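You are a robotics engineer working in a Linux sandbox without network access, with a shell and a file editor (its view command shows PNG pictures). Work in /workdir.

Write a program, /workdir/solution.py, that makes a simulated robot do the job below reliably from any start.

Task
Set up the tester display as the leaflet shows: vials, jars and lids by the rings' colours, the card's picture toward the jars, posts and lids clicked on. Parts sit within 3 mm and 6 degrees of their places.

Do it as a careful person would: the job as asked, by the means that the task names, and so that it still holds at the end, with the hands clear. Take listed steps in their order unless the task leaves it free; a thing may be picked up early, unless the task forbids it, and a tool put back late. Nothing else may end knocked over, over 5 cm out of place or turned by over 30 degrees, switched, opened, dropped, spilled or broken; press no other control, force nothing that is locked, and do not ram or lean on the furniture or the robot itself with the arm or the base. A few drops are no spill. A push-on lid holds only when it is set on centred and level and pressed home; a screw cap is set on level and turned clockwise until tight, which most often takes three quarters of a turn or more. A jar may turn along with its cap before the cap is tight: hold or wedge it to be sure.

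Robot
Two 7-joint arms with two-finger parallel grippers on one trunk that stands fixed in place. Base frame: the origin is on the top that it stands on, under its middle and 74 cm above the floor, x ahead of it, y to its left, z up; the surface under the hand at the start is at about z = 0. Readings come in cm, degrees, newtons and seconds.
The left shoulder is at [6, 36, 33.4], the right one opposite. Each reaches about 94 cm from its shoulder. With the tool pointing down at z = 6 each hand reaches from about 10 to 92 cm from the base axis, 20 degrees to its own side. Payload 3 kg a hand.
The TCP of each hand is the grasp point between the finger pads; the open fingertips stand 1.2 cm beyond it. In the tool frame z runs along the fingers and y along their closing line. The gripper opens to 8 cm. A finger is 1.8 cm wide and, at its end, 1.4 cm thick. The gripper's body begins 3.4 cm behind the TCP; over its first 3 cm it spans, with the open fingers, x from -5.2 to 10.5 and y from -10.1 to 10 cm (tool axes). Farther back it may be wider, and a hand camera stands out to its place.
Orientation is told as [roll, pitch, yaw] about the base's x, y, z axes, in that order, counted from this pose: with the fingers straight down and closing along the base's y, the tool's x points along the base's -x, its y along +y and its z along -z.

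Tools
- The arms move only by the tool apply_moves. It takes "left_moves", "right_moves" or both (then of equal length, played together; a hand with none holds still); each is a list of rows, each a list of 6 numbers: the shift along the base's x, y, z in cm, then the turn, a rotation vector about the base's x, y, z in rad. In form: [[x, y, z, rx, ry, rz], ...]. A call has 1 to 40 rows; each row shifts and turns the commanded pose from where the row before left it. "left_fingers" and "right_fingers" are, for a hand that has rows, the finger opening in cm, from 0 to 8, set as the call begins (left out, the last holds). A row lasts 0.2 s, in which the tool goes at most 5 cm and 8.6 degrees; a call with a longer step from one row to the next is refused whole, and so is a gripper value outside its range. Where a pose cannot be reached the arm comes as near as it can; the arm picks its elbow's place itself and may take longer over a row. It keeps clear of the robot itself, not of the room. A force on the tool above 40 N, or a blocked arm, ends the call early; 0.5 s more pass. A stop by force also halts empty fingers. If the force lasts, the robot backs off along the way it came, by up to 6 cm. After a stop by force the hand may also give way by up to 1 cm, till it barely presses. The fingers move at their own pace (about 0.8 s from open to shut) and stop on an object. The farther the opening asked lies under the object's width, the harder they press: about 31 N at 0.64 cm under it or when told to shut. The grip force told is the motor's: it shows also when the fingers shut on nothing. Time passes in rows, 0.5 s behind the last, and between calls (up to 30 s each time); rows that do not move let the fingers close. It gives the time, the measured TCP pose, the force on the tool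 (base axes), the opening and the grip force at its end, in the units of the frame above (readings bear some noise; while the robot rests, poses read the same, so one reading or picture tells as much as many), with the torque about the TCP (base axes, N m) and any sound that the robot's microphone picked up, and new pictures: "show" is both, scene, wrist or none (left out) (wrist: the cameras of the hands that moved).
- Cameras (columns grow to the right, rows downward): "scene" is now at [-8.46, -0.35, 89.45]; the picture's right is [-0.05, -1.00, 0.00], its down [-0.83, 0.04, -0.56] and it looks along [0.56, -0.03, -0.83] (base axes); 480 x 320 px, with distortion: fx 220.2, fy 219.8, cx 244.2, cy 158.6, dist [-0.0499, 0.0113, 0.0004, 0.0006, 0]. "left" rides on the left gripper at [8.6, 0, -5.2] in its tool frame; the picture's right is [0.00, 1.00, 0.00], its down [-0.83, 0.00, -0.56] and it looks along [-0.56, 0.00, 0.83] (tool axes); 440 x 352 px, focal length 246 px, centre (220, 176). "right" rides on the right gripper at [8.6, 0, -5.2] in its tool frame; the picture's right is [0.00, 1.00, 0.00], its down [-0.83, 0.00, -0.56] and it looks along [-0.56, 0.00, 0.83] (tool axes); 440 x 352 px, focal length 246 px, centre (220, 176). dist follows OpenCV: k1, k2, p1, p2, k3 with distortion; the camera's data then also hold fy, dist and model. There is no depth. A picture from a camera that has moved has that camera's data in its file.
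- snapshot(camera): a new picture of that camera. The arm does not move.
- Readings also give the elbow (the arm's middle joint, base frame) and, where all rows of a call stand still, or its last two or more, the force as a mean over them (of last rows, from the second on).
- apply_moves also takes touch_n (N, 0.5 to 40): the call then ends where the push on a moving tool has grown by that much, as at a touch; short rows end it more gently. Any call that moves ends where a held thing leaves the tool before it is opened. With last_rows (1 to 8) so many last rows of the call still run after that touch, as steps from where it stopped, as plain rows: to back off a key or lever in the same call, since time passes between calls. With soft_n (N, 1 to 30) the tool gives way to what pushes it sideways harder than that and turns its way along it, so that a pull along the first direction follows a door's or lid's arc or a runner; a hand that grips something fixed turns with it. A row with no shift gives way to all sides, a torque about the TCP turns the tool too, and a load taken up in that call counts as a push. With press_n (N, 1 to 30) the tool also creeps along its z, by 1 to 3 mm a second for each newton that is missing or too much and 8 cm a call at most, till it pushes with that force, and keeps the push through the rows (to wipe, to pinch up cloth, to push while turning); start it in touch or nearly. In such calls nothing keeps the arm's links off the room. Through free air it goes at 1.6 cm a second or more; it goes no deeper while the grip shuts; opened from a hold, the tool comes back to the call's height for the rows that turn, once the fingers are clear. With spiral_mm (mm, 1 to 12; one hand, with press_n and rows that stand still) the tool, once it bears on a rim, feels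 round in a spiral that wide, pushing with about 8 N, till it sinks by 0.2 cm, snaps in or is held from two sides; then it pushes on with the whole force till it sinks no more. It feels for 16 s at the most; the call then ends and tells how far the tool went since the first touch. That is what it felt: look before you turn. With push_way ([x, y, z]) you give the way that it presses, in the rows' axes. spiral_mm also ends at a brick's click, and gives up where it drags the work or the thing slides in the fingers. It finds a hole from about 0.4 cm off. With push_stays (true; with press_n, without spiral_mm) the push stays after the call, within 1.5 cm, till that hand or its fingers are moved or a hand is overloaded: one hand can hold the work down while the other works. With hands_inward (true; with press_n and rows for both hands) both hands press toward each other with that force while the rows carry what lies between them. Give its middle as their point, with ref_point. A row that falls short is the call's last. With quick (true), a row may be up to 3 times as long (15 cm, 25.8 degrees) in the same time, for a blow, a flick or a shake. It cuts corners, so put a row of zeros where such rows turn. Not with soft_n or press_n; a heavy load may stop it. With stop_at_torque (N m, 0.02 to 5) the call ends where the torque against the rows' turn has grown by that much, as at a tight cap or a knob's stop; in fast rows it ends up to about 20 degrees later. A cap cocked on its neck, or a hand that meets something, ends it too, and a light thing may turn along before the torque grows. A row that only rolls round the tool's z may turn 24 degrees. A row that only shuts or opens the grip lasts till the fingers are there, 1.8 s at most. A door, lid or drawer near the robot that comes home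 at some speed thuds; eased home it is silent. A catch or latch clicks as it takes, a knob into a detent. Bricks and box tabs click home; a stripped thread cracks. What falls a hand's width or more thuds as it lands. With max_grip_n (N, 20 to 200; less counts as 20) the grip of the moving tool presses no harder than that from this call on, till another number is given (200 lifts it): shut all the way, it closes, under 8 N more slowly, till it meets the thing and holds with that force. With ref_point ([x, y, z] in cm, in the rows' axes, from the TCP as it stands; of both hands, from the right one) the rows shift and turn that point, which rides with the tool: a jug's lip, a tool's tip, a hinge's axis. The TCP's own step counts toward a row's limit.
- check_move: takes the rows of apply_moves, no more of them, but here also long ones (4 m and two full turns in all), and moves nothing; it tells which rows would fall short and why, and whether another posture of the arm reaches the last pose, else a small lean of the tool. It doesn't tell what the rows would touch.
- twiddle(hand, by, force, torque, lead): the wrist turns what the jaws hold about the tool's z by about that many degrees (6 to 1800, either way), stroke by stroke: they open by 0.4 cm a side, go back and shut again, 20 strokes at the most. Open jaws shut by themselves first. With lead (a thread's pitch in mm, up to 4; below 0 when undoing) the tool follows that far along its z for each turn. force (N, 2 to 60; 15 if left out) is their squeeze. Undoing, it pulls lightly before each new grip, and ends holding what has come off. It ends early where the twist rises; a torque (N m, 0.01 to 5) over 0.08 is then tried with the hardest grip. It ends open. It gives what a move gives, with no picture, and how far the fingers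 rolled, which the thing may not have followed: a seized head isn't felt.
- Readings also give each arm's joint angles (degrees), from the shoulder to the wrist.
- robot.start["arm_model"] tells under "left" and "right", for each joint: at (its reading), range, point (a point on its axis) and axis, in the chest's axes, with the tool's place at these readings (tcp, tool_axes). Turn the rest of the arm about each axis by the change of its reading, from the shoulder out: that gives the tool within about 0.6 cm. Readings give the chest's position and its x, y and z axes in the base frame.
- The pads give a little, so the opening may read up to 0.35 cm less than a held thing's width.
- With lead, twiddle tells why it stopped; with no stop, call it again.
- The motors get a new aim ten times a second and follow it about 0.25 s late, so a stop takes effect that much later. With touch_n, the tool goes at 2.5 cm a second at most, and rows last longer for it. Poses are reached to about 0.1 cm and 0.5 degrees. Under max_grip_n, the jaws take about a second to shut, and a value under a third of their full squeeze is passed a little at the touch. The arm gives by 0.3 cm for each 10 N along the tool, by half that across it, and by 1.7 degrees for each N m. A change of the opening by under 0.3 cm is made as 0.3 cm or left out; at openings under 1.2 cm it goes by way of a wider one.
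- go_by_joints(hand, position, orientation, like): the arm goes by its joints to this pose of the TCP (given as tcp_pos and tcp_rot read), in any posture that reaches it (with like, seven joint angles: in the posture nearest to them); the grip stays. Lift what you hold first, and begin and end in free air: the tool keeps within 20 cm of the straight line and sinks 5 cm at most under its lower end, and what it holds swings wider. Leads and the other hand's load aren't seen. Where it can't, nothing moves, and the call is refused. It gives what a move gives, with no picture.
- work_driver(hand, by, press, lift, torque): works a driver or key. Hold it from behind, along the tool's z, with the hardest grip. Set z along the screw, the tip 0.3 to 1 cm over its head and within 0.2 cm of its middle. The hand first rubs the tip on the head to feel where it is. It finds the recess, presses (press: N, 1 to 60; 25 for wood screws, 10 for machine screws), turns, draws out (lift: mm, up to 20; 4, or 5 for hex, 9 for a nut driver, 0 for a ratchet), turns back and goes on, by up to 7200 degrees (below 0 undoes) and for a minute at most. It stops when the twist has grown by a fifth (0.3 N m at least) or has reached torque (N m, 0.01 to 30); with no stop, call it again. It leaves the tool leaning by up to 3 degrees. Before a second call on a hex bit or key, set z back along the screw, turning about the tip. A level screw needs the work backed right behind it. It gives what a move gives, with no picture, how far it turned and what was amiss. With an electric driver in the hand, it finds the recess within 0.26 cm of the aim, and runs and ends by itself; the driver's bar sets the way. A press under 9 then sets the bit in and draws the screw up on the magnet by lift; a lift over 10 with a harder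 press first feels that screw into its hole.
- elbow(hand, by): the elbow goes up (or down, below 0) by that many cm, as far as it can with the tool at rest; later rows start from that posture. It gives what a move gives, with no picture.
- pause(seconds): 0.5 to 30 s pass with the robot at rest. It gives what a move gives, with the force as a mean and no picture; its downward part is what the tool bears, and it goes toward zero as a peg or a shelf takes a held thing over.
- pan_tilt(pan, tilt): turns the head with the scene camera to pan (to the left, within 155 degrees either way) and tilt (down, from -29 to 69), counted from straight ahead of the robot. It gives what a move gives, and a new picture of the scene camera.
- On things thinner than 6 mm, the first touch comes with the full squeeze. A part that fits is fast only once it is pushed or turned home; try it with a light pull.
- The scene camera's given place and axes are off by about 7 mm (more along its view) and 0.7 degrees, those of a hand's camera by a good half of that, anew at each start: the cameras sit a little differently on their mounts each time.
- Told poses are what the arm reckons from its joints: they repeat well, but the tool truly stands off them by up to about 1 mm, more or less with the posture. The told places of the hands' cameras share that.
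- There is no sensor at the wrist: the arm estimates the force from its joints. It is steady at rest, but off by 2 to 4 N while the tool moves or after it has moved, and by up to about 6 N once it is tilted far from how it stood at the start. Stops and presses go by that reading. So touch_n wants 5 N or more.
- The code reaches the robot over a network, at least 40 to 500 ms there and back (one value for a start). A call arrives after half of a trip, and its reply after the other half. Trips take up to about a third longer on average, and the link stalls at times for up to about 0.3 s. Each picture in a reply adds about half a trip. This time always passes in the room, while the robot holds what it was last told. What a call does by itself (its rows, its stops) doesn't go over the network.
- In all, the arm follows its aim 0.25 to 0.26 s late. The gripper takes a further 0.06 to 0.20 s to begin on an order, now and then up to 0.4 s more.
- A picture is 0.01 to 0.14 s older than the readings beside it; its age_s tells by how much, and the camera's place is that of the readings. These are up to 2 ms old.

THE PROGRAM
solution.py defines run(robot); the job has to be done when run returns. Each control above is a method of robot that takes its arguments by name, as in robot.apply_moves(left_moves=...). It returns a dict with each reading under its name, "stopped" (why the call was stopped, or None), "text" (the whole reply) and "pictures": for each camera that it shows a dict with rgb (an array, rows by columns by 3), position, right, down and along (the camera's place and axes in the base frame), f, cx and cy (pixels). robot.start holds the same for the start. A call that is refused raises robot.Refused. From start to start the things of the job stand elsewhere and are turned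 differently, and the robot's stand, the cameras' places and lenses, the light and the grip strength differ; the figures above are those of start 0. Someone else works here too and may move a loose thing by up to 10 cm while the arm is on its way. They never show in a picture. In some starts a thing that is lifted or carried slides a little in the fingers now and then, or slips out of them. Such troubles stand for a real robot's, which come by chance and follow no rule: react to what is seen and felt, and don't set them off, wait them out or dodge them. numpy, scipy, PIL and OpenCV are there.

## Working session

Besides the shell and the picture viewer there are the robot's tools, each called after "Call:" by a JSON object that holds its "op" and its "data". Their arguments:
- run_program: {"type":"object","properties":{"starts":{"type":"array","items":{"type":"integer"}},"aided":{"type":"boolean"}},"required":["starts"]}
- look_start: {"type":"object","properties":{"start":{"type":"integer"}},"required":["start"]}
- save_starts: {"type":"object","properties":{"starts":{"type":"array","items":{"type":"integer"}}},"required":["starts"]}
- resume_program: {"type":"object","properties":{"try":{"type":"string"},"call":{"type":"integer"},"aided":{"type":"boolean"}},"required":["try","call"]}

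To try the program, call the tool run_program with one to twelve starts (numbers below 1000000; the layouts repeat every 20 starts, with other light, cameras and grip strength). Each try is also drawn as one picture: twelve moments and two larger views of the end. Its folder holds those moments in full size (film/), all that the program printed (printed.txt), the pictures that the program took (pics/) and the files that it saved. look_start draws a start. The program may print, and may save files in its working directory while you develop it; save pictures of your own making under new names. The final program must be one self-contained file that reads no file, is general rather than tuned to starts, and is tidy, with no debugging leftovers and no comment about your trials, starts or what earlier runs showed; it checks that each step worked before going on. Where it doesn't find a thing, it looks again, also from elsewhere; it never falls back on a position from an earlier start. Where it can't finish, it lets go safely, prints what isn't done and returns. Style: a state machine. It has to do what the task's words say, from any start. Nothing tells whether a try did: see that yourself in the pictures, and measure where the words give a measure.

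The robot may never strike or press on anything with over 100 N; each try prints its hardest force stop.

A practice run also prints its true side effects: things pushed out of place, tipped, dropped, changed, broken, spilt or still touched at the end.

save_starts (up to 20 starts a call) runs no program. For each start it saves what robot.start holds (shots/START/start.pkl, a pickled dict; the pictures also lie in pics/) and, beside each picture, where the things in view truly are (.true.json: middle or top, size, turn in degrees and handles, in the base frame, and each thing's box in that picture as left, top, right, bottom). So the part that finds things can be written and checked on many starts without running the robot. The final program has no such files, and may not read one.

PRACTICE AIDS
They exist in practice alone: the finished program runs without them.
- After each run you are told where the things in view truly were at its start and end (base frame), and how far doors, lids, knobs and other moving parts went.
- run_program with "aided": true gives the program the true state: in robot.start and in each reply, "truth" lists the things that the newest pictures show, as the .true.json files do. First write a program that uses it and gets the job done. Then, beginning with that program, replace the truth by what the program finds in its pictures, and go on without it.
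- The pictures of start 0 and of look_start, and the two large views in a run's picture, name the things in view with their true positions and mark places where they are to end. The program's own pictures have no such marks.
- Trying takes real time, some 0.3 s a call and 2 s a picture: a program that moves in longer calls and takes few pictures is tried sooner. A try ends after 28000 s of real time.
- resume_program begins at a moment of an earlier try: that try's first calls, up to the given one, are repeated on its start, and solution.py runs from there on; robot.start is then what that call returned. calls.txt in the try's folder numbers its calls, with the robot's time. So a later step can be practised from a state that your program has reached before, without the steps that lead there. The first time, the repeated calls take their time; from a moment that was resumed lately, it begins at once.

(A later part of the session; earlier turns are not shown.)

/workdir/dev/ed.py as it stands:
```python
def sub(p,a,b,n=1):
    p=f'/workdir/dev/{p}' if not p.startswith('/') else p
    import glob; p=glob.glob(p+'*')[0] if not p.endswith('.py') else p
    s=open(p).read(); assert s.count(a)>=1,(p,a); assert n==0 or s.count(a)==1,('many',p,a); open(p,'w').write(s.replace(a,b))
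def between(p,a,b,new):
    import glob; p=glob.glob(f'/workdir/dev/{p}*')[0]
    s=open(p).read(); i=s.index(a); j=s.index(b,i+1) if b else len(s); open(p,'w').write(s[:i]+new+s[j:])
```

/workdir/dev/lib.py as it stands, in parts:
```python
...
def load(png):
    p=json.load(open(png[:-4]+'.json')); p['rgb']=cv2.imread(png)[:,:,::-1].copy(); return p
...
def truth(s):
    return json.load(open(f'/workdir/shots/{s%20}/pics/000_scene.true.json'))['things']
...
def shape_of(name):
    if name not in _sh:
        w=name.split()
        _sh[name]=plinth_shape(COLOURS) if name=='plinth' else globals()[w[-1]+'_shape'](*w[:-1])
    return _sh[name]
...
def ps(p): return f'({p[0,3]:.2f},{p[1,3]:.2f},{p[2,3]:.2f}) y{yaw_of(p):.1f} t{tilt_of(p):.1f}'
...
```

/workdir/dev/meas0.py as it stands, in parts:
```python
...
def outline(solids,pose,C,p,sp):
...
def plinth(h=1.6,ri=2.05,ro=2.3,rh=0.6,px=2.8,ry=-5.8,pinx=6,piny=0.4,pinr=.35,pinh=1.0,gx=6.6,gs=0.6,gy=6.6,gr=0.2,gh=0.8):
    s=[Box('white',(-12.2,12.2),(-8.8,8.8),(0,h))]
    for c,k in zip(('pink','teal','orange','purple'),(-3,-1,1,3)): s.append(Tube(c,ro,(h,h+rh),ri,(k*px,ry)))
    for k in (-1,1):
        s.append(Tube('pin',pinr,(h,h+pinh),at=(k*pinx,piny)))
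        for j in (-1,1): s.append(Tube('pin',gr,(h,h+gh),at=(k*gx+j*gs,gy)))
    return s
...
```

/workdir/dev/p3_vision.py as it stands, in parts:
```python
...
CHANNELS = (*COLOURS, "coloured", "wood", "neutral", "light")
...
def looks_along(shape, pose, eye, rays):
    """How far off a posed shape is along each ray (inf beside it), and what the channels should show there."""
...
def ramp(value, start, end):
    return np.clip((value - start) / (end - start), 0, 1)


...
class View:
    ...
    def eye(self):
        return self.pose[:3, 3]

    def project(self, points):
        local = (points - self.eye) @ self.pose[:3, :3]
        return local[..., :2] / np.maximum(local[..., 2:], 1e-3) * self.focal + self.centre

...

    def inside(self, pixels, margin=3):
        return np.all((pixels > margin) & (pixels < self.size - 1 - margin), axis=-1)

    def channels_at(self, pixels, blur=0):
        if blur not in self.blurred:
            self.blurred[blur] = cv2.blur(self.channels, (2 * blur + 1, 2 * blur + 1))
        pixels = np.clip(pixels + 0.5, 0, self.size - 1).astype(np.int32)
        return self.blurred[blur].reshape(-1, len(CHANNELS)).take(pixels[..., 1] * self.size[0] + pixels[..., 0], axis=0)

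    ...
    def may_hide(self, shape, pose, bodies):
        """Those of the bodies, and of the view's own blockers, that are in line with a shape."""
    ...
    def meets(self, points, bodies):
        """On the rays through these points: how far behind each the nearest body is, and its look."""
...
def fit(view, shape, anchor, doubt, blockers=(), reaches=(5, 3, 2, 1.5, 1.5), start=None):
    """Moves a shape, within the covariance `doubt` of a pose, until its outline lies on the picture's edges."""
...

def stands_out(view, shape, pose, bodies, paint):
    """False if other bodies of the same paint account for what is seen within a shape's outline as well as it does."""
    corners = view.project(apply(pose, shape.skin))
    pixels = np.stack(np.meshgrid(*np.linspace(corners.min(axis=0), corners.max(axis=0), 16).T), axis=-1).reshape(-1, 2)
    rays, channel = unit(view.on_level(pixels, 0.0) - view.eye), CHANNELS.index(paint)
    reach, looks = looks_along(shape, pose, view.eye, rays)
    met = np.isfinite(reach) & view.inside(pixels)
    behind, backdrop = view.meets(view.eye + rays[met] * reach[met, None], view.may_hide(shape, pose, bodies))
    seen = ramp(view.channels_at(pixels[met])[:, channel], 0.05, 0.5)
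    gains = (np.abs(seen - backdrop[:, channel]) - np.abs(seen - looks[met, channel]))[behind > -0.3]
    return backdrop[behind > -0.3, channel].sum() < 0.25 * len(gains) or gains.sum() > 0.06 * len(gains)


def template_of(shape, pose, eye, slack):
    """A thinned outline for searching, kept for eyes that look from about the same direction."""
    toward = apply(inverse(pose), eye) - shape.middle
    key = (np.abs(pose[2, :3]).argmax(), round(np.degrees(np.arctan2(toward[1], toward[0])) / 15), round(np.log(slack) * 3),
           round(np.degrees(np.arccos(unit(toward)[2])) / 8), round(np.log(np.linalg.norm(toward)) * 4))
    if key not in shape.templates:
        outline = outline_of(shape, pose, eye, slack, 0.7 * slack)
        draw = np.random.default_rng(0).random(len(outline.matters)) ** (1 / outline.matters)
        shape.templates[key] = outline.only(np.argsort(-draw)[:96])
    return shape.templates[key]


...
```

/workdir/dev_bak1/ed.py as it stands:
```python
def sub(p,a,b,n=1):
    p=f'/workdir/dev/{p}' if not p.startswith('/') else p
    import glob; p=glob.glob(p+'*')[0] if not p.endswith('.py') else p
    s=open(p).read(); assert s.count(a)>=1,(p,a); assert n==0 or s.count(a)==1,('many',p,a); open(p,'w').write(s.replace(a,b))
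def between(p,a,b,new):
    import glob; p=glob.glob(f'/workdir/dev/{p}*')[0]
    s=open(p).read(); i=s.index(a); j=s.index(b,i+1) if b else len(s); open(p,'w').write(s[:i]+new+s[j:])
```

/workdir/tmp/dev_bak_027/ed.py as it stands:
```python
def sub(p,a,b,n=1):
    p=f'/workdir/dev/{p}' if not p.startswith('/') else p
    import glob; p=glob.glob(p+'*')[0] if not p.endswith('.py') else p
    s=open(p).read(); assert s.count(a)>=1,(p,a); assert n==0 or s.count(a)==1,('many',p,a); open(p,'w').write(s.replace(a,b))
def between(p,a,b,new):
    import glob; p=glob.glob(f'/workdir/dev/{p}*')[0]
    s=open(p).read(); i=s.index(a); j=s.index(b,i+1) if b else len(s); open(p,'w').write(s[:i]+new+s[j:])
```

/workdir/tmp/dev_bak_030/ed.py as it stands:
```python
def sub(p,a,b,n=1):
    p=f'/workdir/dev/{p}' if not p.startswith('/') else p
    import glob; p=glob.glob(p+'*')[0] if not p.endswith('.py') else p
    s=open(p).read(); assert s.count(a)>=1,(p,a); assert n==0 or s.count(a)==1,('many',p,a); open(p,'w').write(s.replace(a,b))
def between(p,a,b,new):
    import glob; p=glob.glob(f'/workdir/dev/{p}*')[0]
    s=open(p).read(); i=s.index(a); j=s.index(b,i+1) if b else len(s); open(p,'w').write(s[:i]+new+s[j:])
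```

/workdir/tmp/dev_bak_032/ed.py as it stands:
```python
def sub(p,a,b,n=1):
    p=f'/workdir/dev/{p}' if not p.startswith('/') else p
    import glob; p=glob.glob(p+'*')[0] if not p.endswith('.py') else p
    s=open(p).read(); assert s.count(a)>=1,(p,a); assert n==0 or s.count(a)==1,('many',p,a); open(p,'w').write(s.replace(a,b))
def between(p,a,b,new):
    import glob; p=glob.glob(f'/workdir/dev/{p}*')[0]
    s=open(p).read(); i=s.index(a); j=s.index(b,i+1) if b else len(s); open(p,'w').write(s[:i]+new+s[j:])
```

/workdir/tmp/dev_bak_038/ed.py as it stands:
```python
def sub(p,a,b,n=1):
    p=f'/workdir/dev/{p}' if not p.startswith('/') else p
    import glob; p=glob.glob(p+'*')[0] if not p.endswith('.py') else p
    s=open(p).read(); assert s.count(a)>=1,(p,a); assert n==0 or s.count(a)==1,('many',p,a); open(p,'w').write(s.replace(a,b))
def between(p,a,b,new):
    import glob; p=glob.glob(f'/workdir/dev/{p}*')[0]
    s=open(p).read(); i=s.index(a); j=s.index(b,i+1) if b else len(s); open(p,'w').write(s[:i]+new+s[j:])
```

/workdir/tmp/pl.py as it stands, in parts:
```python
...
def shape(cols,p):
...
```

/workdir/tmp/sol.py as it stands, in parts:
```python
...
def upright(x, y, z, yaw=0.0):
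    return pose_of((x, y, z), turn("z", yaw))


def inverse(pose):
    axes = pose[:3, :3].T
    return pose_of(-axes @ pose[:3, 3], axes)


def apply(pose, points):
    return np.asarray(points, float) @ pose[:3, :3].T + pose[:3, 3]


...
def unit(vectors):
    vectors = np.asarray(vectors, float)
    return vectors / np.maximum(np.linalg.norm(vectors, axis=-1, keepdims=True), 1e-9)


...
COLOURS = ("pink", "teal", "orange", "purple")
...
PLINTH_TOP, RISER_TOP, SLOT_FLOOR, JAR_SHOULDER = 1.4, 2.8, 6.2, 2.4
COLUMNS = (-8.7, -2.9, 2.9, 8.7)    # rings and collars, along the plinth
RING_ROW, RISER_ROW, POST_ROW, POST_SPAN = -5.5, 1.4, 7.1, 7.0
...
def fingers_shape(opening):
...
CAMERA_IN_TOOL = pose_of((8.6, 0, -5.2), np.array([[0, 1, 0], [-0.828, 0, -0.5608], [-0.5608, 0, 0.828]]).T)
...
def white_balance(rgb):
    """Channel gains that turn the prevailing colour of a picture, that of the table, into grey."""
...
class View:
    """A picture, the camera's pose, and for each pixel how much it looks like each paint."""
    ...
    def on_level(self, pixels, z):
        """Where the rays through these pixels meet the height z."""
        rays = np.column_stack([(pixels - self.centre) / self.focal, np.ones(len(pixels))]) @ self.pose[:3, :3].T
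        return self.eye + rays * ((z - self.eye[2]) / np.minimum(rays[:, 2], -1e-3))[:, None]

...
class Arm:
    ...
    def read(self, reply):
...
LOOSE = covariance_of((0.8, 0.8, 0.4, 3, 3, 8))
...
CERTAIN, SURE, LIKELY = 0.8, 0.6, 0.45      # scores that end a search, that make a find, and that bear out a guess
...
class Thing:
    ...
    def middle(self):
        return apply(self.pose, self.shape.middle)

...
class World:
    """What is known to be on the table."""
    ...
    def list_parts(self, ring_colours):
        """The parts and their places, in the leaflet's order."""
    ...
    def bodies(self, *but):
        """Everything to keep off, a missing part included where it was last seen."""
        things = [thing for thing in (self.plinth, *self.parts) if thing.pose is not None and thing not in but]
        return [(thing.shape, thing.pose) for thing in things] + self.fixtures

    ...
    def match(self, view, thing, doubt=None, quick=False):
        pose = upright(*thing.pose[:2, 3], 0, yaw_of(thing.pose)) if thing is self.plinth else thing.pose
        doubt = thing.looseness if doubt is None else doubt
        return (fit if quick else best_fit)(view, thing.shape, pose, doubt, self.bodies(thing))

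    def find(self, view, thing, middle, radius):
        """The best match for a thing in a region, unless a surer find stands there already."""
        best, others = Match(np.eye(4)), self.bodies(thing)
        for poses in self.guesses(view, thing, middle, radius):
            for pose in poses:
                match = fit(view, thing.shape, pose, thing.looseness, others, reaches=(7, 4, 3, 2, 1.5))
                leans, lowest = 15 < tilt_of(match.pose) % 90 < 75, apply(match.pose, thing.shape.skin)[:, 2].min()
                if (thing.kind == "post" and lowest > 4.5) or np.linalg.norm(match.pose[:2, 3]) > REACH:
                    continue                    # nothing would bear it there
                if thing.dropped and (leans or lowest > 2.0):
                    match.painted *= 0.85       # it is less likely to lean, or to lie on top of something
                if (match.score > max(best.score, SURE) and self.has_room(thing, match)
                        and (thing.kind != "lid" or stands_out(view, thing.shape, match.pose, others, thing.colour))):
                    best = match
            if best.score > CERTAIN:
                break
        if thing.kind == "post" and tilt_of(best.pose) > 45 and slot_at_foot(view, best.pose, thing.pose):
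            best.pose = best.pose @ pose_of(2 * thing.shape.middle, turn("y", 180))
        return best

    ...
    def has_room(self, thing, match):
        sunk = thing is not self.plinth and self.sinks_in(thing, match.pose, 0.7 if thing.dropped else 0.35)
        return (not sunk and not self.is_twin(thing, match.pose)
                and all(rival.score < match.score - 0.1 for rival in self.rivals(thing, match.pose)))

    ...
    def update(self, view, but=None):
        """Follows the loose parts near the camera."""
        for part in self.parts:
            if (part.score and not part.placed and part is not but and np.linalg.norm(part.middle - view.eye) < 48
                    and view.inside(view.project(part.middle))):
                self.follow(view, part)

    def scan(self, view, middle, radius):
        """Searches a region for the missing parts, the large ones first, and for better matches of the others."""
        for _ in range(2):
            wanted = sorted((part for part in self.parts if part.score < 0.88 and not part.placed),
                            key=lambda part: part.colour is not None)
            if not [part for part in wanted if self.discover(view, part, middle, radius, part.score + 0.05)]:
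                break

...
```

View /workdir/tmp/a.png

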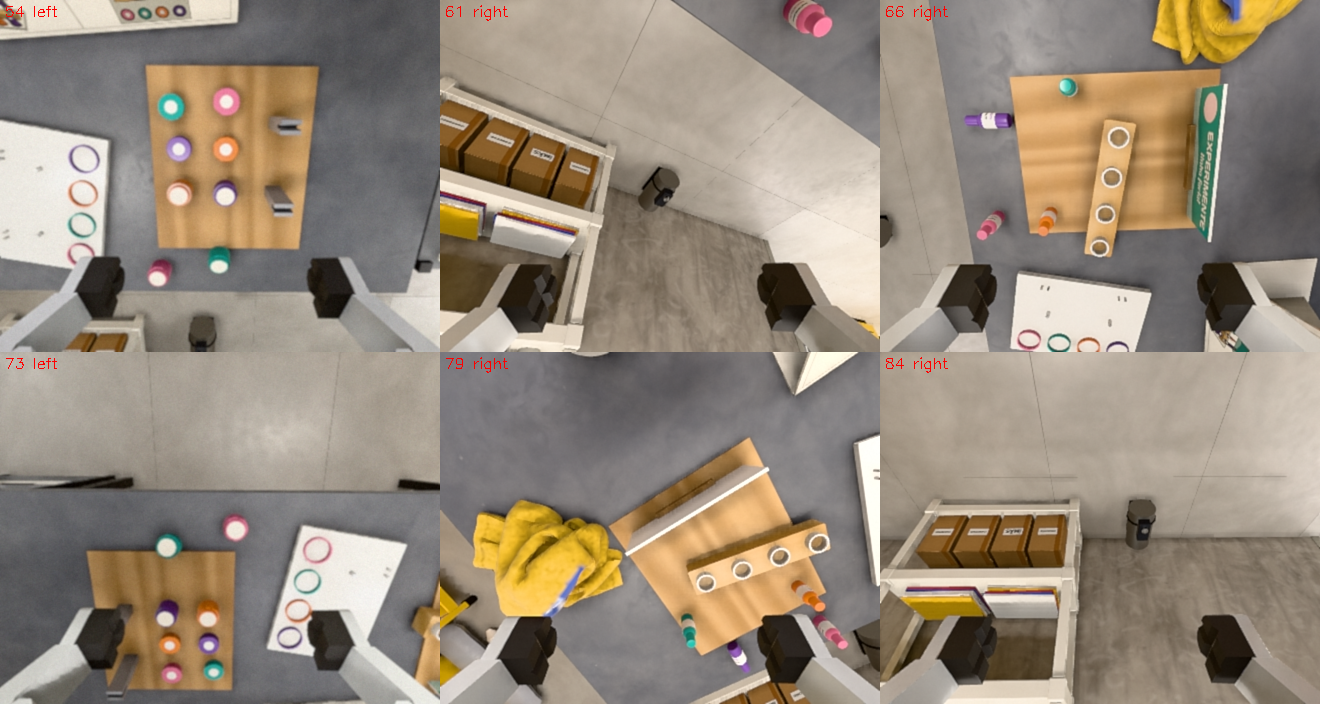

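```bash
cd /workdir/dev && cat > t104.py <<'E'
from lib import *
d='/workdir/runs/048_start104/pics/'
G={}
for cam,ns in (('left',(10,15,20,25)),('right',(32,37,42,47))):
    G[cam]=white_balance(np.hstack([load(f'{d}{n:03d}_{cam}.png')['rgb'] for n in ns]))
w=World([]); w.plinth.pose=upright(54.3,-6.2,0,170); w.plinth.score=1
w.list_parts(list(COLOURS))
def view(n,cam):
    v=View(load(f'{d}{n:03d}_{cam}.png'),G[cam]); v.blockers=[(fingers_shape(8),v.told@inverse(CAMERA_IN_TOOL))]; return v
import sol
f0=sol.World.find
def f(self,view,thing,m,r):
    x=f0(self,view,thing,m,r)
    if thing.kind in('jar','lid') and x.score: print('   find',thing,f'q{x.quality:.2f} p{x.painted:.2f} v{x.in_view:.2f} s{x.score:.2f}',ps(x.pose))
    return x
sol.World.find=f
for n,cam in ((54,'left'),(61,'right'),(66,'right'),(73,'left'),(79,'right')):
    v=view(n,cam); spot=v.on_level(np.array([[220,156.]]),0)[0]
    print(n,spot); w.update(v); w.scan(v,spot,27.0)
    print([(str(p),round(float(p.score),2),p.middle[:2].round().tolist() if p.pose is not None else None) for p in w.parts if p.kind in ('jar','lid')])
v=view(54,'left')
ch=v.channels
im=np.dstack([ch[...,3],ch[...,1],ch[...,0]])*255
a=cv2.resize(np.hstack([(np.sqrt(v.linear)*255)[80:300,130:260,::-1],im[80:300,130:260]]).astype(np.uint8),None,fx=4,fy=4,interpolation=cv2.INTER_NEAREST)
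cv2.imwrite('/workdir/tmp/a.png',a)
E
python3 t104.py
```

```text
54 [46.83 21.71  0.  ]
   find pink jar q0.87 p1.00 v1.00 s0.87 (67.71,10.99,0.27) y1.5 t3.7
   find teal jar q0.88 p1.00 v1.00 s0.88 (64.75,21.52,0.23) y-0.1 t6.0
   find pink lid q1.00 p1.00 v1.00 s1.00 (38.45,22.55,0.22) y-1.5 t1.0
   find teal lid q0.95 p1.00 v1.00 s0.95 (39.19,14.28,-0.05) y-1.1 t4.0
   find orange lid q0.97 p0.90 v1.00 s0.88 (45.58,22.53,-0.20) y0.0 t2.5
   find purple lid q0.91 p1.00 v1.00 s0.91 (45.36,15.35,0.16) y0.9 t2.2
   find pink jar q0.88 p1.00 v1.00 s0.88 (67.75,10.99,0.27) y3.1 t4.4
   find teal jar q0.88 p1.00 v1.00 s0.88 (64.75,21.52,0.23) y-0.1 t6.0
   find orange lid q1.00 p0.90 v1.00 s0.90 (45.70,22.56,-0.55) y0.6 t5.4
[('pink jar', 0.87, [68.0, 11.0]), ('teal jar', 0.88, [65.0, 22.0]), ('orange jar', 0.0, None), ('purple jar', 0.0, None), ('pink lid', 1.0, [38.0, 23.0]), ('teal lid', 0.95, [39.0, 14.0]), ('orange lid', 0.88, [46.0, 23.0]), ('purple lid', 0.91, [45.0, 15.0])]
61 [ 91.66 -29.68   0.  ]
[('pink jar', 0.87, [68.0, 11.0]), ('teal jar', 0.88, [65.0, 22.0]), ('orange jar', 0.0, None), ('purple jar', 0.0, None), ('pink lid', 1.0, [38.0, 23.0]), ('teal lid', 0.95, [39.0, 14.0]), ('orange lid', 0.88, [46.0, 23.0]), ('purple lid', 0.91, [45.0, 15.0])]
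66 [ 50.41 -38.03   0.  ]
[('pink jar', 0.87, [68.0, 11.0]), ('teal jar', 0.88, [65.0, 22.0]), ('orange jar', 0.0, None), ('purple jar', 0.0, None), ('pink lid', 1.0, [38.0, 23.0]), ('teal lid', 0.95, [39.0, 14.0]), ('orange lid', 0.88, [46.0, 23.0]), ('purple lid', 0.91, [45.0, 15.0])]
73 [70.07 13.51  0.  ]
   find pink jar q0.87 p0.92 v1.00 s0.80 (51.55,22.82,0.12) y-1.0 t1.7
   find teal jar q0.79 p1.00 v1.00 s0.79 (64.18,21.84,0.42) y1.0 t9.1
   find orange jar q0.87 p1.00 v1.00 s0.87 (51.67,15.61,0.35) y1.0 t1.7
   find purple jar q0.90 p0.80 v1.00 s0.72 (51.54,22.83,0.10) y-1.3 t1.7
   find orange lid q1.00 p1.00 v1.00 s1.00 (44.59,22.87,0.07) y-1.2 t0.6
   find pink jar q0.90 p0.93 v0.95 s0.84 (51.57,22.81,0.12) y-0.7 t1.5
   find teal jar q0.79 p1.00 v1.00 s0.79 (64.18,21.84,0.42) y1.0 t9.1
   find orange jar q0.87 p1.00 v1.00 s0.87 (51.67,15.61,0.39) y2.3 t2.1
   find purple jar q0.90 p0.91 v1.00 s0.82 (51.47,22.86,0.02) y-2.9 t1.9
[('pink jar', 0.87, [67.0, 11.0]), ('teal jar', 0.88, [65.0, 22.0]), ('orange jar', 0.87, [52.0, 16.0]), ('purple jar', 0.82, [52.0, 23.0]), ('pink lid', 1.0, [38.0, 23.0]), ('teal lid', 0.95, [39.0, 14.0]), ('orange lid', 1.0, [45.0, 23.0]), ('purple lid', 0.91, [45.0, 15.0])]
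79 [ 34.81 -42.47   0.  ]
[('pink jar', 0.87, [67.0, 11.0]), ('teal jar', 0.88, [65.0, 22.0]), ('orange jar', 0.87, [52.0, 16.0]), ('purple jar', 0.82, [52.0, 23.0]), ('pink lid', 1.0, [38.0, 23.0]), ('teal lid', 0.95, [39.0, 14.0]), ('orange lid', 1.0, [45.0, 23.0]), ('purple lid', 0.91, [45.0, 15.0])]
```

View /workdir/tmp/a.png

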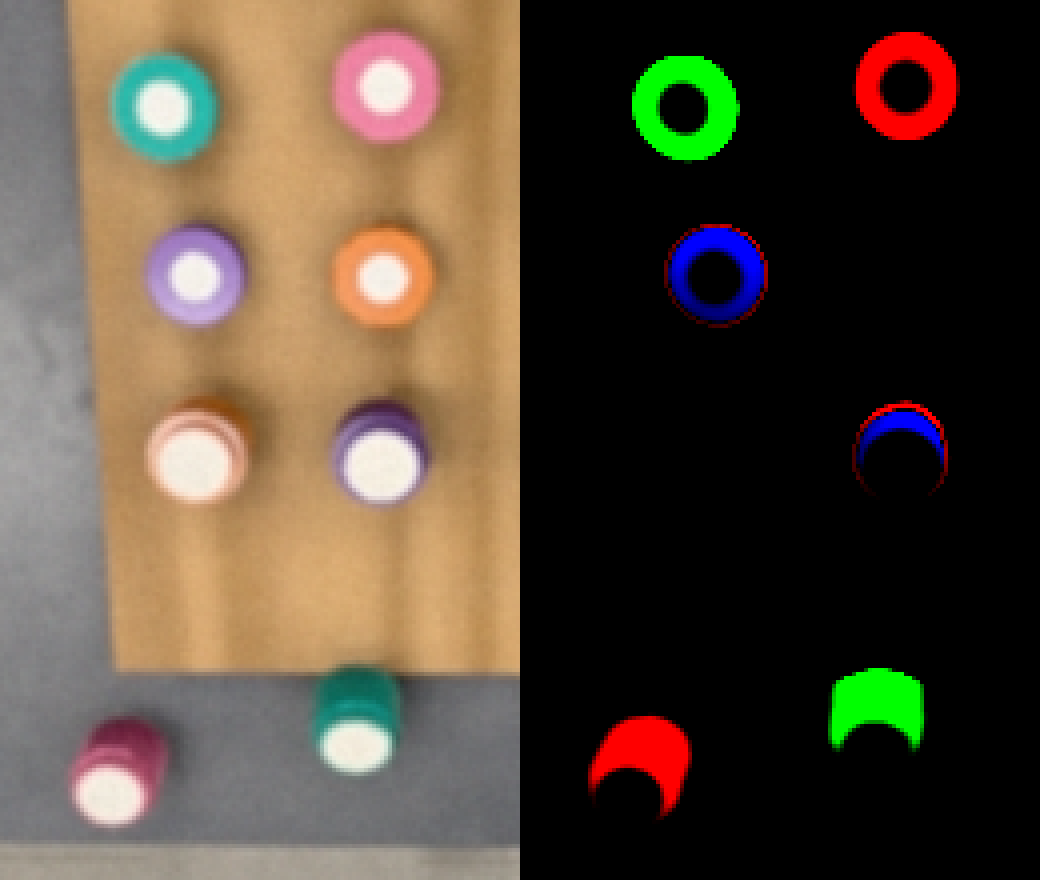

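```bash
cd /workdir/dev && python3 - <<'E'
from ed import *
between('p3','def stands_out(','def template_of(','''def within_outline(view, shape, pose, bodies):
    """Pixels at which a shape should show among the bodies, its look there, and that of what is behind it."""
    corners = np.clip(view.project(apply(pose, shape.skin)), 0, view.size)
    pixels = np.stack(np.meshgrid(*np.linspace(corners.min(axis=0), corners.max(axis=0), 16).T), axis=-1).reshape(-1, 2)
    rays = view.rays_through(pixels)
    reach, looks = looks_along(shape, pose, view.eye, rays)
    met = np.flatnonzero(np.isfinite(reach) & view.inside(pixels))
    behind, backdrop = view.meets(view.eye + rays[met] * reach[met, None], view.may_hide(shape, pose, bodies))
    shows = behind > -0.3
    return pixels[met[shows]], looks[met[shows]], backdrop[shows]


def has_colour(view, shape, pose, bodies, paint):
    """False if another colour prevails within a shape's outline. At its edges, purple on wood passes for pink."""
    pixels, looks, _ = within_outline(view, shape, pose, bodies)
    channel = CHANNELS.index(paint)
    votes = (view.channels_at(pixels[looks[:, channel] > 0.5], blur=1)[:, :len(COLOURS)] ** 2).sum(axis=0)
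    return votes.max() < votes[channel] + 1


def stands_out(view, shape, pose, bodies, paint):
    """False if other bodies of the same paint account for what is seen within a shape's outline as well as it does."""
    pixels, looks, backdrop = within_outline(view, shape, pose, bodies)
    channel = CHANNELS.index(paint)
    seen = ramp(view.channels_at(pixels)[:, channel], 0.05, 0.5)
    gains = np.abs(seen - backdrop[:, channel]) - np.abs(seen - looks[:, channel])
    return backdrop[:, channel].sum() < 0.25 * len(gains) or gains.sum() > 0.06 * len(gains)


''')
E
grep -n "on_level" p*.py t*.py | cut -c1-150
```

```text
p3_vision.py:92:    def on_level(self, pixels, z):
t104.py:18:    v=view(n,cam); spot=v.on_level(np.array([[220,156.]]),0)[0]
t3.py:6:    spot=v.on_level(np.array([[220.,156.]]),0)[0]; res=[]; t=time.time()
t3.py:9:        want=v.on_level(v.project(mid[None]+[0,0,h/2]),h+0.7)[0]
t4.py:29:        spot=v.on_level(np.array([[220.,156.]]),0)[0]; res=[]
t4.py:32:            want=v.on_level(v.project(mid[None]+[0,0,h/2]),h+0.7)[0]
t5.py:25:    t=time.time(); m=W.find(v,post,v.on_level(np.array([[220.,156.]]),0)[0] if far else mid,27.0 if far else 12.0)
t_card.py:16:def centre_of(v): return v.on_level(v.centre[None]-[0,.08*v.focal],1.5)[0]
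t_parts.py:17:    mid=v.on_level(v.centre[None],0)[0]; rad=np.linalg.norm(mid-v.eye)*1.2
```

```bash
cd /workdir/dev && python3 - <<'E'
from ed import *
between('p3','    def on_level(','    def inside(','''    def rays_through(self, pixels):
        return unit(np.column_stack([(pixels - self.centre) / self.focal, np.ones(len(pixels))]) @ self.pose[:3, :3].T)

''')
sub('p5','''        return (fit if quick else best_fit)(view, thing.shape, pose, doubt, self.bodies(thing))
''','''        match = (fit if quick else best_fit)(view, thing.shape, pose, doubt, self.bodies(thing))
        if thing.colour and not has_colour(view, thing.shape, match.pose, self.bodies(thing), thing.colour):
            match.quality = 0.0
        return match
''')
sub('p5','''                if (match.score > max(best.score, SURE) and self.has_room(thing, match)
''','''                if (match.score > max(best.score, SURE) and self.has_room(thing, match)
                        and (not thing.colour or has_colour(view, thing.shape, match.pose, others, thing.colour))
''')
open('lib.py','a').write('''

def _on_level(self,pixels,z):
    rays=self.rays_through(pixels); return self.eye+rays*((z-self.eye[2])/np.minimum(rays[:,2],-1e-3))[:,None]
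View.on_level=_on_level
''')
E
cat > tcol.py <<'E'
from lib import *
import sys
ends={100:(55.2,-2.2,-70),101:(53.7,-4.3,157),102:(51.3,3.3,-107),103:(54,-6.2,177),104:(54.3,-6.2,170),105:(49.4,10.4,176),106:(55.5,8.9,166),107:(52.7,0,-167),108:(45,-1.7,88),109:(51.4,8.3,87),110:(56.2,-2.3,-85),111:(52.1,-6.9,151)}
out=[]
for s in map(int,sys.argv[1:]):
    d=f'/workdir/runs/048_start{s}/pics/'; pics=sorted(glob.glob(d+'*.png'))
    G={cam:white_balance(np.hstack([load(f)['rgb'] for f in [f for f in pics if cam in f and '/000_' not in f][:4]])) for cam in ('left','right')}
    things=[]
    for t in truth(s):
        w=t['name'].split()
        if w[0] in COLOURS and t['tilt']<20:
            things.append((w[-1],w[0],upright(*t['centre'][:2],t['foot_top_z'][0]),'start'))
    P=upright(*ends[s][:2],0,ends[s][2])
    for c,x in zip(COLOURS,COLUMNS):
        things+=[('vial',c,P@upright(x,RISER_ROW,PLINTH_TOP+RISER_TOP),'end'),('jar',c,P@upright(x,RING_ROW,PLINTH_TOP),'end'),('lid',c,P@upright(x,RING_ROW,PLINTH_TOP+JAR_SHOULDER),'end')]
    for f in pics:
        cam=f.split('_')[-1][:-4]
        if cam=='scene' or '/000_' in f: continue
        v=View(load(f),G[cam]); v.blockers=[(fingers_shape(8),v.told@inverse(CAMERA_IN_TOOL))]
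        for kind,c,pose,when in things:
            sh=shape_of(f'{c} {kind}'); mid=apply(pose,sh.middle)
            if np.linalg.norm(mid-v.eye)>48 or not v.inside(v.project(mid)): continue
            m=fit(v,sh,pose,LOOSE,[],reaches=(7,4,3,2,1.5))
            if m.quality>0.6 and m.in_view>0.4:
                px,looks,_=within_outline(v,sh,m.pose,[]); ch=CHANNELS.index(c)
                votes=(v.channels_at(px[looks[:,ch]>0.5],blur=1)[:,:4]**2).sum(0)
                out.append((s,os.path.basename(f),kind,c,when,round(float(m.quality),2),round(float(votes[ch]),1),round(float(np.delete(votes,ch).max()),1),round(float(np.linalg.norm(mid-v.eye)))))
pickle.dump(out,open(f'/workdir/tmp/col{sys.argv[1]}.pkl','wb'))
E
python3 t104.py | grep -v "lid q"; (timeout 550 python3 tcol.py 100 102 104 106 108 110 & timeout 550 python3 tcol.py 101 103 105 107 109 111; wait); ls ../tmp/col*
```

```text
54 [46.83 21.71  0.  ]
   find pink jar q0.87 p1.00 v1.00 s0.87 (67.71,10.99,0.27) y1.5 t3.7
   find teal jar q0.88 p1.00 v1.00 s0.88 (64.75,21.52,0.23) y-0.1 t6.0
   find pink jar q0.88 p1.00 v1.00 s0.88 (67.75,10.99,0.27) y3.1 t4.4
   find teal jar q0.88 p1.00 v1.00 s0.88 (64.75,21.52,0.23) y-0.1 t6.0
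[('pink jar', 0.87, [68.0, 11.0]), ('teal jar', 0.88, [65.0, 22.0]), ('orange jar', 0.0, None), ('purple jar', 0.0, None), ('pink lid', 1.0, [38.0, 23.0]), ('teal lid', 0.95, [39.0, 14.0]), ('orange lid', 0.88, [46.0, 23.0]), ('purple lid', 0.91, [45.0, 15.0])]
61 [ 91.66 -29.68   0.  ]
[('pink jar', 0.87, [68.0, 11.0]), ('teal jar', 0.88, [65.0, 22.0]), ('orange jar', 0.0, None), ('purple jar', 0.0, None), ('pink lid', 1.0, [38.0, 23.0]), ('teal lid', 0.95, [39.0, 14.0]), ('orange lid', 0.88, [46.0, 23.0]), ('purple lid', 0.91, [45.0, 15.0])]
66 [ 50.41 -38.03   0.  ]
[('pink jar', 0.87, [68.0, 11.0]), ('teal jar', 0.88, [65.0, 22.0]), ('orange jar', 0.0, None), ('purple jar', 0.0, None), ('pink lid', 1.0, [38.0, 23.0]), ('teal lid', 0.95, [39.0, 14.0]), ('orange lid', 0.88, [46.0, 23.0]), ('purple lid', 0.91, [45.0, 15.0])]
73 [70.07 13.51  0.  ]
   find pink jar q0.76 p1.00 v1.00 s0.76 (67.41,11.16,0.60) y0.1 t1.8
   find teal jar q0.79 p1.00 v1.00 s0.79 (64.18,21.84,0.42) y1.0 t9.1
   find orange jar q0.87 p1.00 v1.00 s0.87 (51.67,15.61,0.35) y1.0 t1.7
   find purple jar q0.90 p0.80 v1.00 s0.72 (51.54,22.83,0.10) y-1.3 t1.7
   find pink jar q0.76 p1.00 v1.00 s0.76 (67.41,11.16,0.60) y0.1 t1.8
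   find teal jar q0.79 p1.00 v1.00 s0.79 (64.18,21.84,0.42) y1.0 t9.1
   find orange jar q0.87 p1.00 v1.00 s0.87 (51.67,15.61,0.39) y2.3 t2.1
   find purple jar q0.90 p0.91 v1.00 s0.82 (51.47,22.86,0.02) y-2.9 t1.9
[('pink jar', 0.87, [67.0, 11.0]), ('teal jar', 0.88, [65.0, 22.0]), ('orange jar', 0.87, [52.0, 16.0]), ('purple jar', 0.82, [52.0, 23.0]), ('pink lid', 1.0, [38.0, 23.0]), ('teal lid', 0.95, [39.0, 14.0]), ('orange lid', 1.0, [45.0, 23.0]), ('purple lid', 0.91, [45.0, 15.0])]
79 [ 34.81 -42.47   0.  ]
[('pink jar', 0.87, [67.0, 11.0]), ('teal jar', 0.88, [65.0, 22.0]), ('orange jar', 0.87, [52.0, 16.0]), ('purple jar', 0.82, [52.0, 23.0]), ('pink lid', 1.0, [38.0, 23.0]), ('teal lid', 0.95, [39.0, 14.0]), ('orange lid', 1.0, [45.0, 23.0]), ('purple lid', 0.91, [45.0, 15.0])]
../tmp/col100.pkl
../tmp/col101.pkl
```

```bash
cd /workdir/dev && python3 - <<'E'
import pickle,numpy as np
o=pickle.load(open('../tmp/col100.pkl','rb'))+pickle.load(open('../tmp/col101.pkl','rb'))
print(len(o))
bad=sorted(o,key=lambda r:(r[6]+1)/(r[7]+1e-3))
for r in bad[:45]: print(r)
E
```

```text
3358
(104, '399_left.png', 'jar', 'pink', 'end', 0.61, 20.8, 75.6, 16)
(104, '403_left.png', 'jar', 'pink', 'end', 0.77, 21.7, 78.0, 33)
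(104, '461_left.png', 'jar', 'pink', 'end', 0.84, 28.2, 85.3, 18)
(104, '482_left.png', 'jar', 'pink', 'end', 0.64, 26.2, 76.9, 18)
(104, '439_left.png', 'jar', 'pink', 'end', 0.81, 8.6, 23.7, 37)
(104, '444_left.png', 'jar', 'pink', 'end', 0.77, 23.7, 48.7, 31)
(104, '361_left.png', 'jar', 'purple', 'start', 0.68, 4.4, 5.1, 40)
(108, '473_left.png', 'vial', 'purple', 'end', 0.69, 32.4, 24.2, 19)
(101, '424_right.png', 'vial', 'orange', 'end', 0.69, 43.7, 29.9, 19)
(105, '481_left.png', 'vial', 'teal', 'end', 0.65, 42.0, 27.7, 19)
(104, '142_right.png', 'jar', 'purple', 'start', 0.73, 37.2, 23.1, 24)
(108, '444_right.png', 'lid', 'teal', 'start', 0.69, 67.8, 38.1, 43)
(108, '086_left.png', 'jar', 'orange', 'end', 0.61, 15.6, 9.1, 47)
(107, '475_right.png', 'jar', 'orange', 'end', 0.68, 58.1, 32.1, 24)
(111, '102_right.png', 'jar', 'purple', 'start', 0.94, 48.3, 26.1, 25)
(103, '473_left.png', 'vial', 'teal', 'end', 0.7, 43.9, 21.4, 19)
(100, '109_right.png', 'jar', 'purple', 'start', 0.89, 44.7, 21.7, 24)
(107, '465_right.png', 'vial', 'purple', 'end', 0.77, 57.4, 27.0, 29)
(108, '366_left.png', 'jar', 'purple', 'start', 0.87, 44.5, 20.5, 18)
(101, '113_right.png', 'jar', 'purple', 'start', 0.93, 42.9, 18.8, 24)
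(107, '088_left.png', 'jar', 'purple', 'start', 0.78, 13.5, 5.9, 40)
(108, '303_right.png', 'lid', 'teal', 'start', 0.86, 81.1, 30.4, 36)
(107, '126_right.png', 'jar', 'purple', 'start', 0.99, 58.0, 21.8, 17)
(100, '504_left.png', 'jar', 'purple', 'start', 0.92, 8.6, 3.4, 37)
(102, '485_right.png', 'vial', 'teal', 'end', 0.69, 45.1, 16.2, 19)
(111, '400_right.png', 'jar', 'orange', 'end', 0.72, 40.4, 14.1, 21)
(107, '124_right.png', 'jar', 'purple', 'start', 0.96, 41.6, 14.5, 23)
(103, '240_right.png', 'jar', 'teal', 'end', 0.65, 39.4, 13.1, 22)
(100, '327_left.png', 'jar', 'purple', 'start', 0.84, 8.9, 3.2, 37)
(110, '314_right.png', 'jar', 'orange', 'end', 0.67, 38.3, 12.7, 21)
(100, '487_left.png', 'jar', 'purple', 'start', 0.94, 31.2, 9.7, 39)
(101, '054_left.png', 'jar', 'purple', 'start', 0.81, 18.1, 5.7, 38)
(102, '053_left.png', 'jar', 'purple', 'start', 0.84, 24.6, 7.6, 39)
(108, '116_right.png', 'jar', 'purple', 'start', 1.0, 64.5, 19.0, 26)
(100, '357_left.png', 'jar', 'purple', 'start', 0.66, 8.4, 2.7, 38)
(103, '242_right.png', 'jar', 'teal', 'end', 0.63, 46.9, 13.7, 21)
(108, '320_left.png', 'jar', 'purple', 'start', 0.98, 47.1, 13.7, 17)
(101, '216_right.png', 'jar', 'orange', 'end', 0.66, 36.9, 10.7, 21)
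(109, '341_left.png', 'jar', 'purple', 'start', 0.8, 41.6, 12.0, 18)
(107, '230_right.png', 'jar', 'teal', 'end', 0.61, 56.0, 15.6, 21)
(108, '499_right.png', 'vial', 'orange', 'end', 0.65, 59.7, 16.6, 23)
(108, '343_left.png', 'jar', 'purple', 'start', 0.8, 67.1, 18.6, 15)
(100, '427_left.png', 'jar', 'purple', 'start', 0.83, 21.2, 6.0, 38)
(107, '154_right.png', 'vial', 'orange', 'start', 0.73, 62.4, 17.0, 35)
(104, '334_left.png', 'jar', 'purple', 'start', 0.77, 17.4, 4.9, 39)
```

```bash
cd /workdir && python3 - <<'E'
import glob,re,collections
C=collections.Counter(); n=0; carries=collections.Counter(); rows=[]
for f in sorted(glob.glob('runs/0*/printed.txt')):
    t=open(f).read()
    if 'practice' in t or int(f.split('/')[1][:3])<20: continue
    n+=1
    for m in re.finditer(r'(\w+) \((?:\w+ )?(\w+)\): .*(left the tool|slipped)',t): 
        C[m.group(2)]+=1
        if m.group(2) in('card','riser'): rows.append((f.split('/')[1],m.group(0)[:90],'OK' if 'is set up' in t else t.strip().split('\n')[-2:][0][:40]))
    for m in re.finditer(r'(\w+): set',t): carries[m.group(1)]+=1
print(n,C,carries)
for r in rows: print(r)
E
grep -n "" runs/048_start100/calls.txt | sed -n '150,215p' | tr '\n' ';' | cut -c1-1500; ls runs/048_start100/pics/*.png | xargs -n1 basename | tr '\n' ' '
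```

```text
93 Counter({'post': 8, 'jar': 6, 'lid': 4, 'vial': 4, 'card': 2, 'riser': 1}) Counter({'vial': 297, 'lid': 294, 'jar': 291, 'post': 165, 'riser': 78, 'card': 75})
('030_start67', 'grasp (riser): the right hand was stopped: stopped in row 4 (right hand): the held thing l', 'Not done: purple lid')
('032_start74', 'carry (card): the left hand was stopped: stopped in row 4 (left hand): the held thing left', 'Not done: card, pink vial, teal vial, or')
('048_start100', 'carry (card): the left hand was stopped: stopped in row 7 (left hand): the held thing left', 'size_up (card): it is not where it was')
150:150 268.4 s apply_moves;151:151 268.4 s snapshot;152:152 270.9 s apply_moves;153:153 273.8 s go_by_joints;154:154 273.9 s snapshot;155:155 276.9 s go_by_joints;156:156 278.2 s apply_moves;157:157 278.3 s snapshot;158:158 280.4 s apply_moves;159:159 283.2 s go_by_joints;160:160 287.2 s go_by_joints;161:161 288.0 s apply_moves;162:162 288.1 s snapshot;163:163 289.7 s apply_moves;164:164 293.1 s go_by_joints;165:165 294.5 s apply_moves;166:166 294.6 s snapshot;167:167 296.7 s apply_moves;168:168 299.8 s go_by_joints;169:169 301.4 s apply_moves;170:170 301.4 s snapshot;171:171 303.6 s apply_moves;172:172 303.7 s snapshot;173:173 306.5 s apply_moves;174:174 308.2 s apply_moves;175:175 309.6 s apply_moves;176:176 310.6 s apply_moves;177:177 313.2 s apply_moves;178:178 313.5 s snapshot;179:179 321.0 s apply_moves;180:180 321.1 s snapshot;181:181 326.6 s apply_moves;182:182 327.4 s apply_moves;183:183 329.6 s apply_moves;184:184 330.8 s apply_moves;185:185 332.4 s apply_moves;186:186 332.4 s snapshot;187:187 334.9 s apply_moves;188:188 337.5 s go_by_joints;189:189 341.2 s go_by_joints;190:190 342.3 s apply_moves;191:191 342.4 s snapshot;192:192 344.3 s apply_moves;193:193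 351.4 s go_by_joints;194:194 352.8 s apply_moves;195:195 352.9 s snapshot;196:196 354.8 s apply_moves;197:197 354.9 s snapshot;198:198 357.0 s apply_moves;199:199 358.2 s apply_moves;200:200 359.5 s apply_moves;201:201 361.0 s apply_moves;202:202 363.1 s apply_moves;203:203 363.9 s apply_moves;204:204 364.9 s ap
000_left.png 000_right.png 000_scene.png 006_scene.png 010_left.png 015_left.png 020_left.png 025_left.png 032_right.png 037_right.png 042_right.png 047_right.png 051_scene.png 054_left.png 060_right.png 065_right.png 072_left.png 077_left.png 079_left.png 086_left.png 089_left.png 091_left.png 102_left.png 109_right.png 111_right.png 118_right.png 121_right.png 123_right.png 134_right.png 138_right.png 143_right.png 145_right.png 152_right.png 155_right.png 161_right.png 166_right.png 170_right.png 175_right.png 180_right.png 184_scene.png 187_left.png 192_right.png 197_right.png 201_right.png 203_right.png 210_right.png 212_right.png 219_right.png 224_left.png 229_left.png 231_left.png 244_right.png 247_scene.png 250_left.png 255_right.png 260_right.png 265_left.png 270_right.png 276_left.png 281_right.png 285_right.png 291_right.png 294_scene.png 297_left.png 302_right.png 306_right.png 312_left.png 316_left.png 321_left.png 324_scene.png 327_left.png 332_right.png 336_right.png 341_left.png 346_left.png 351_left.png 354_scene.png 357_left.png 362_right.png 366_right.png 371_left.png 376_left.png 381_left.png 385_left.png 390_left.png 393_scene.png 396_left.png 401_right.png 405_right.png 410_left.png 416_right.png 421_right.png 424_scene.png 427_left.png 432_right.png 436_right.png 441_left.png 447_right.png 452_left.png 457_right.png 461_right.png 467_right.png 470_scene.png 473_left.png 478_right.png 482_right.png 487_left.png 493_right.png 498_right.png 501_scene.png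 504_left.png 509_right.png 513_right.png 518_left.png 523_right.png 
```

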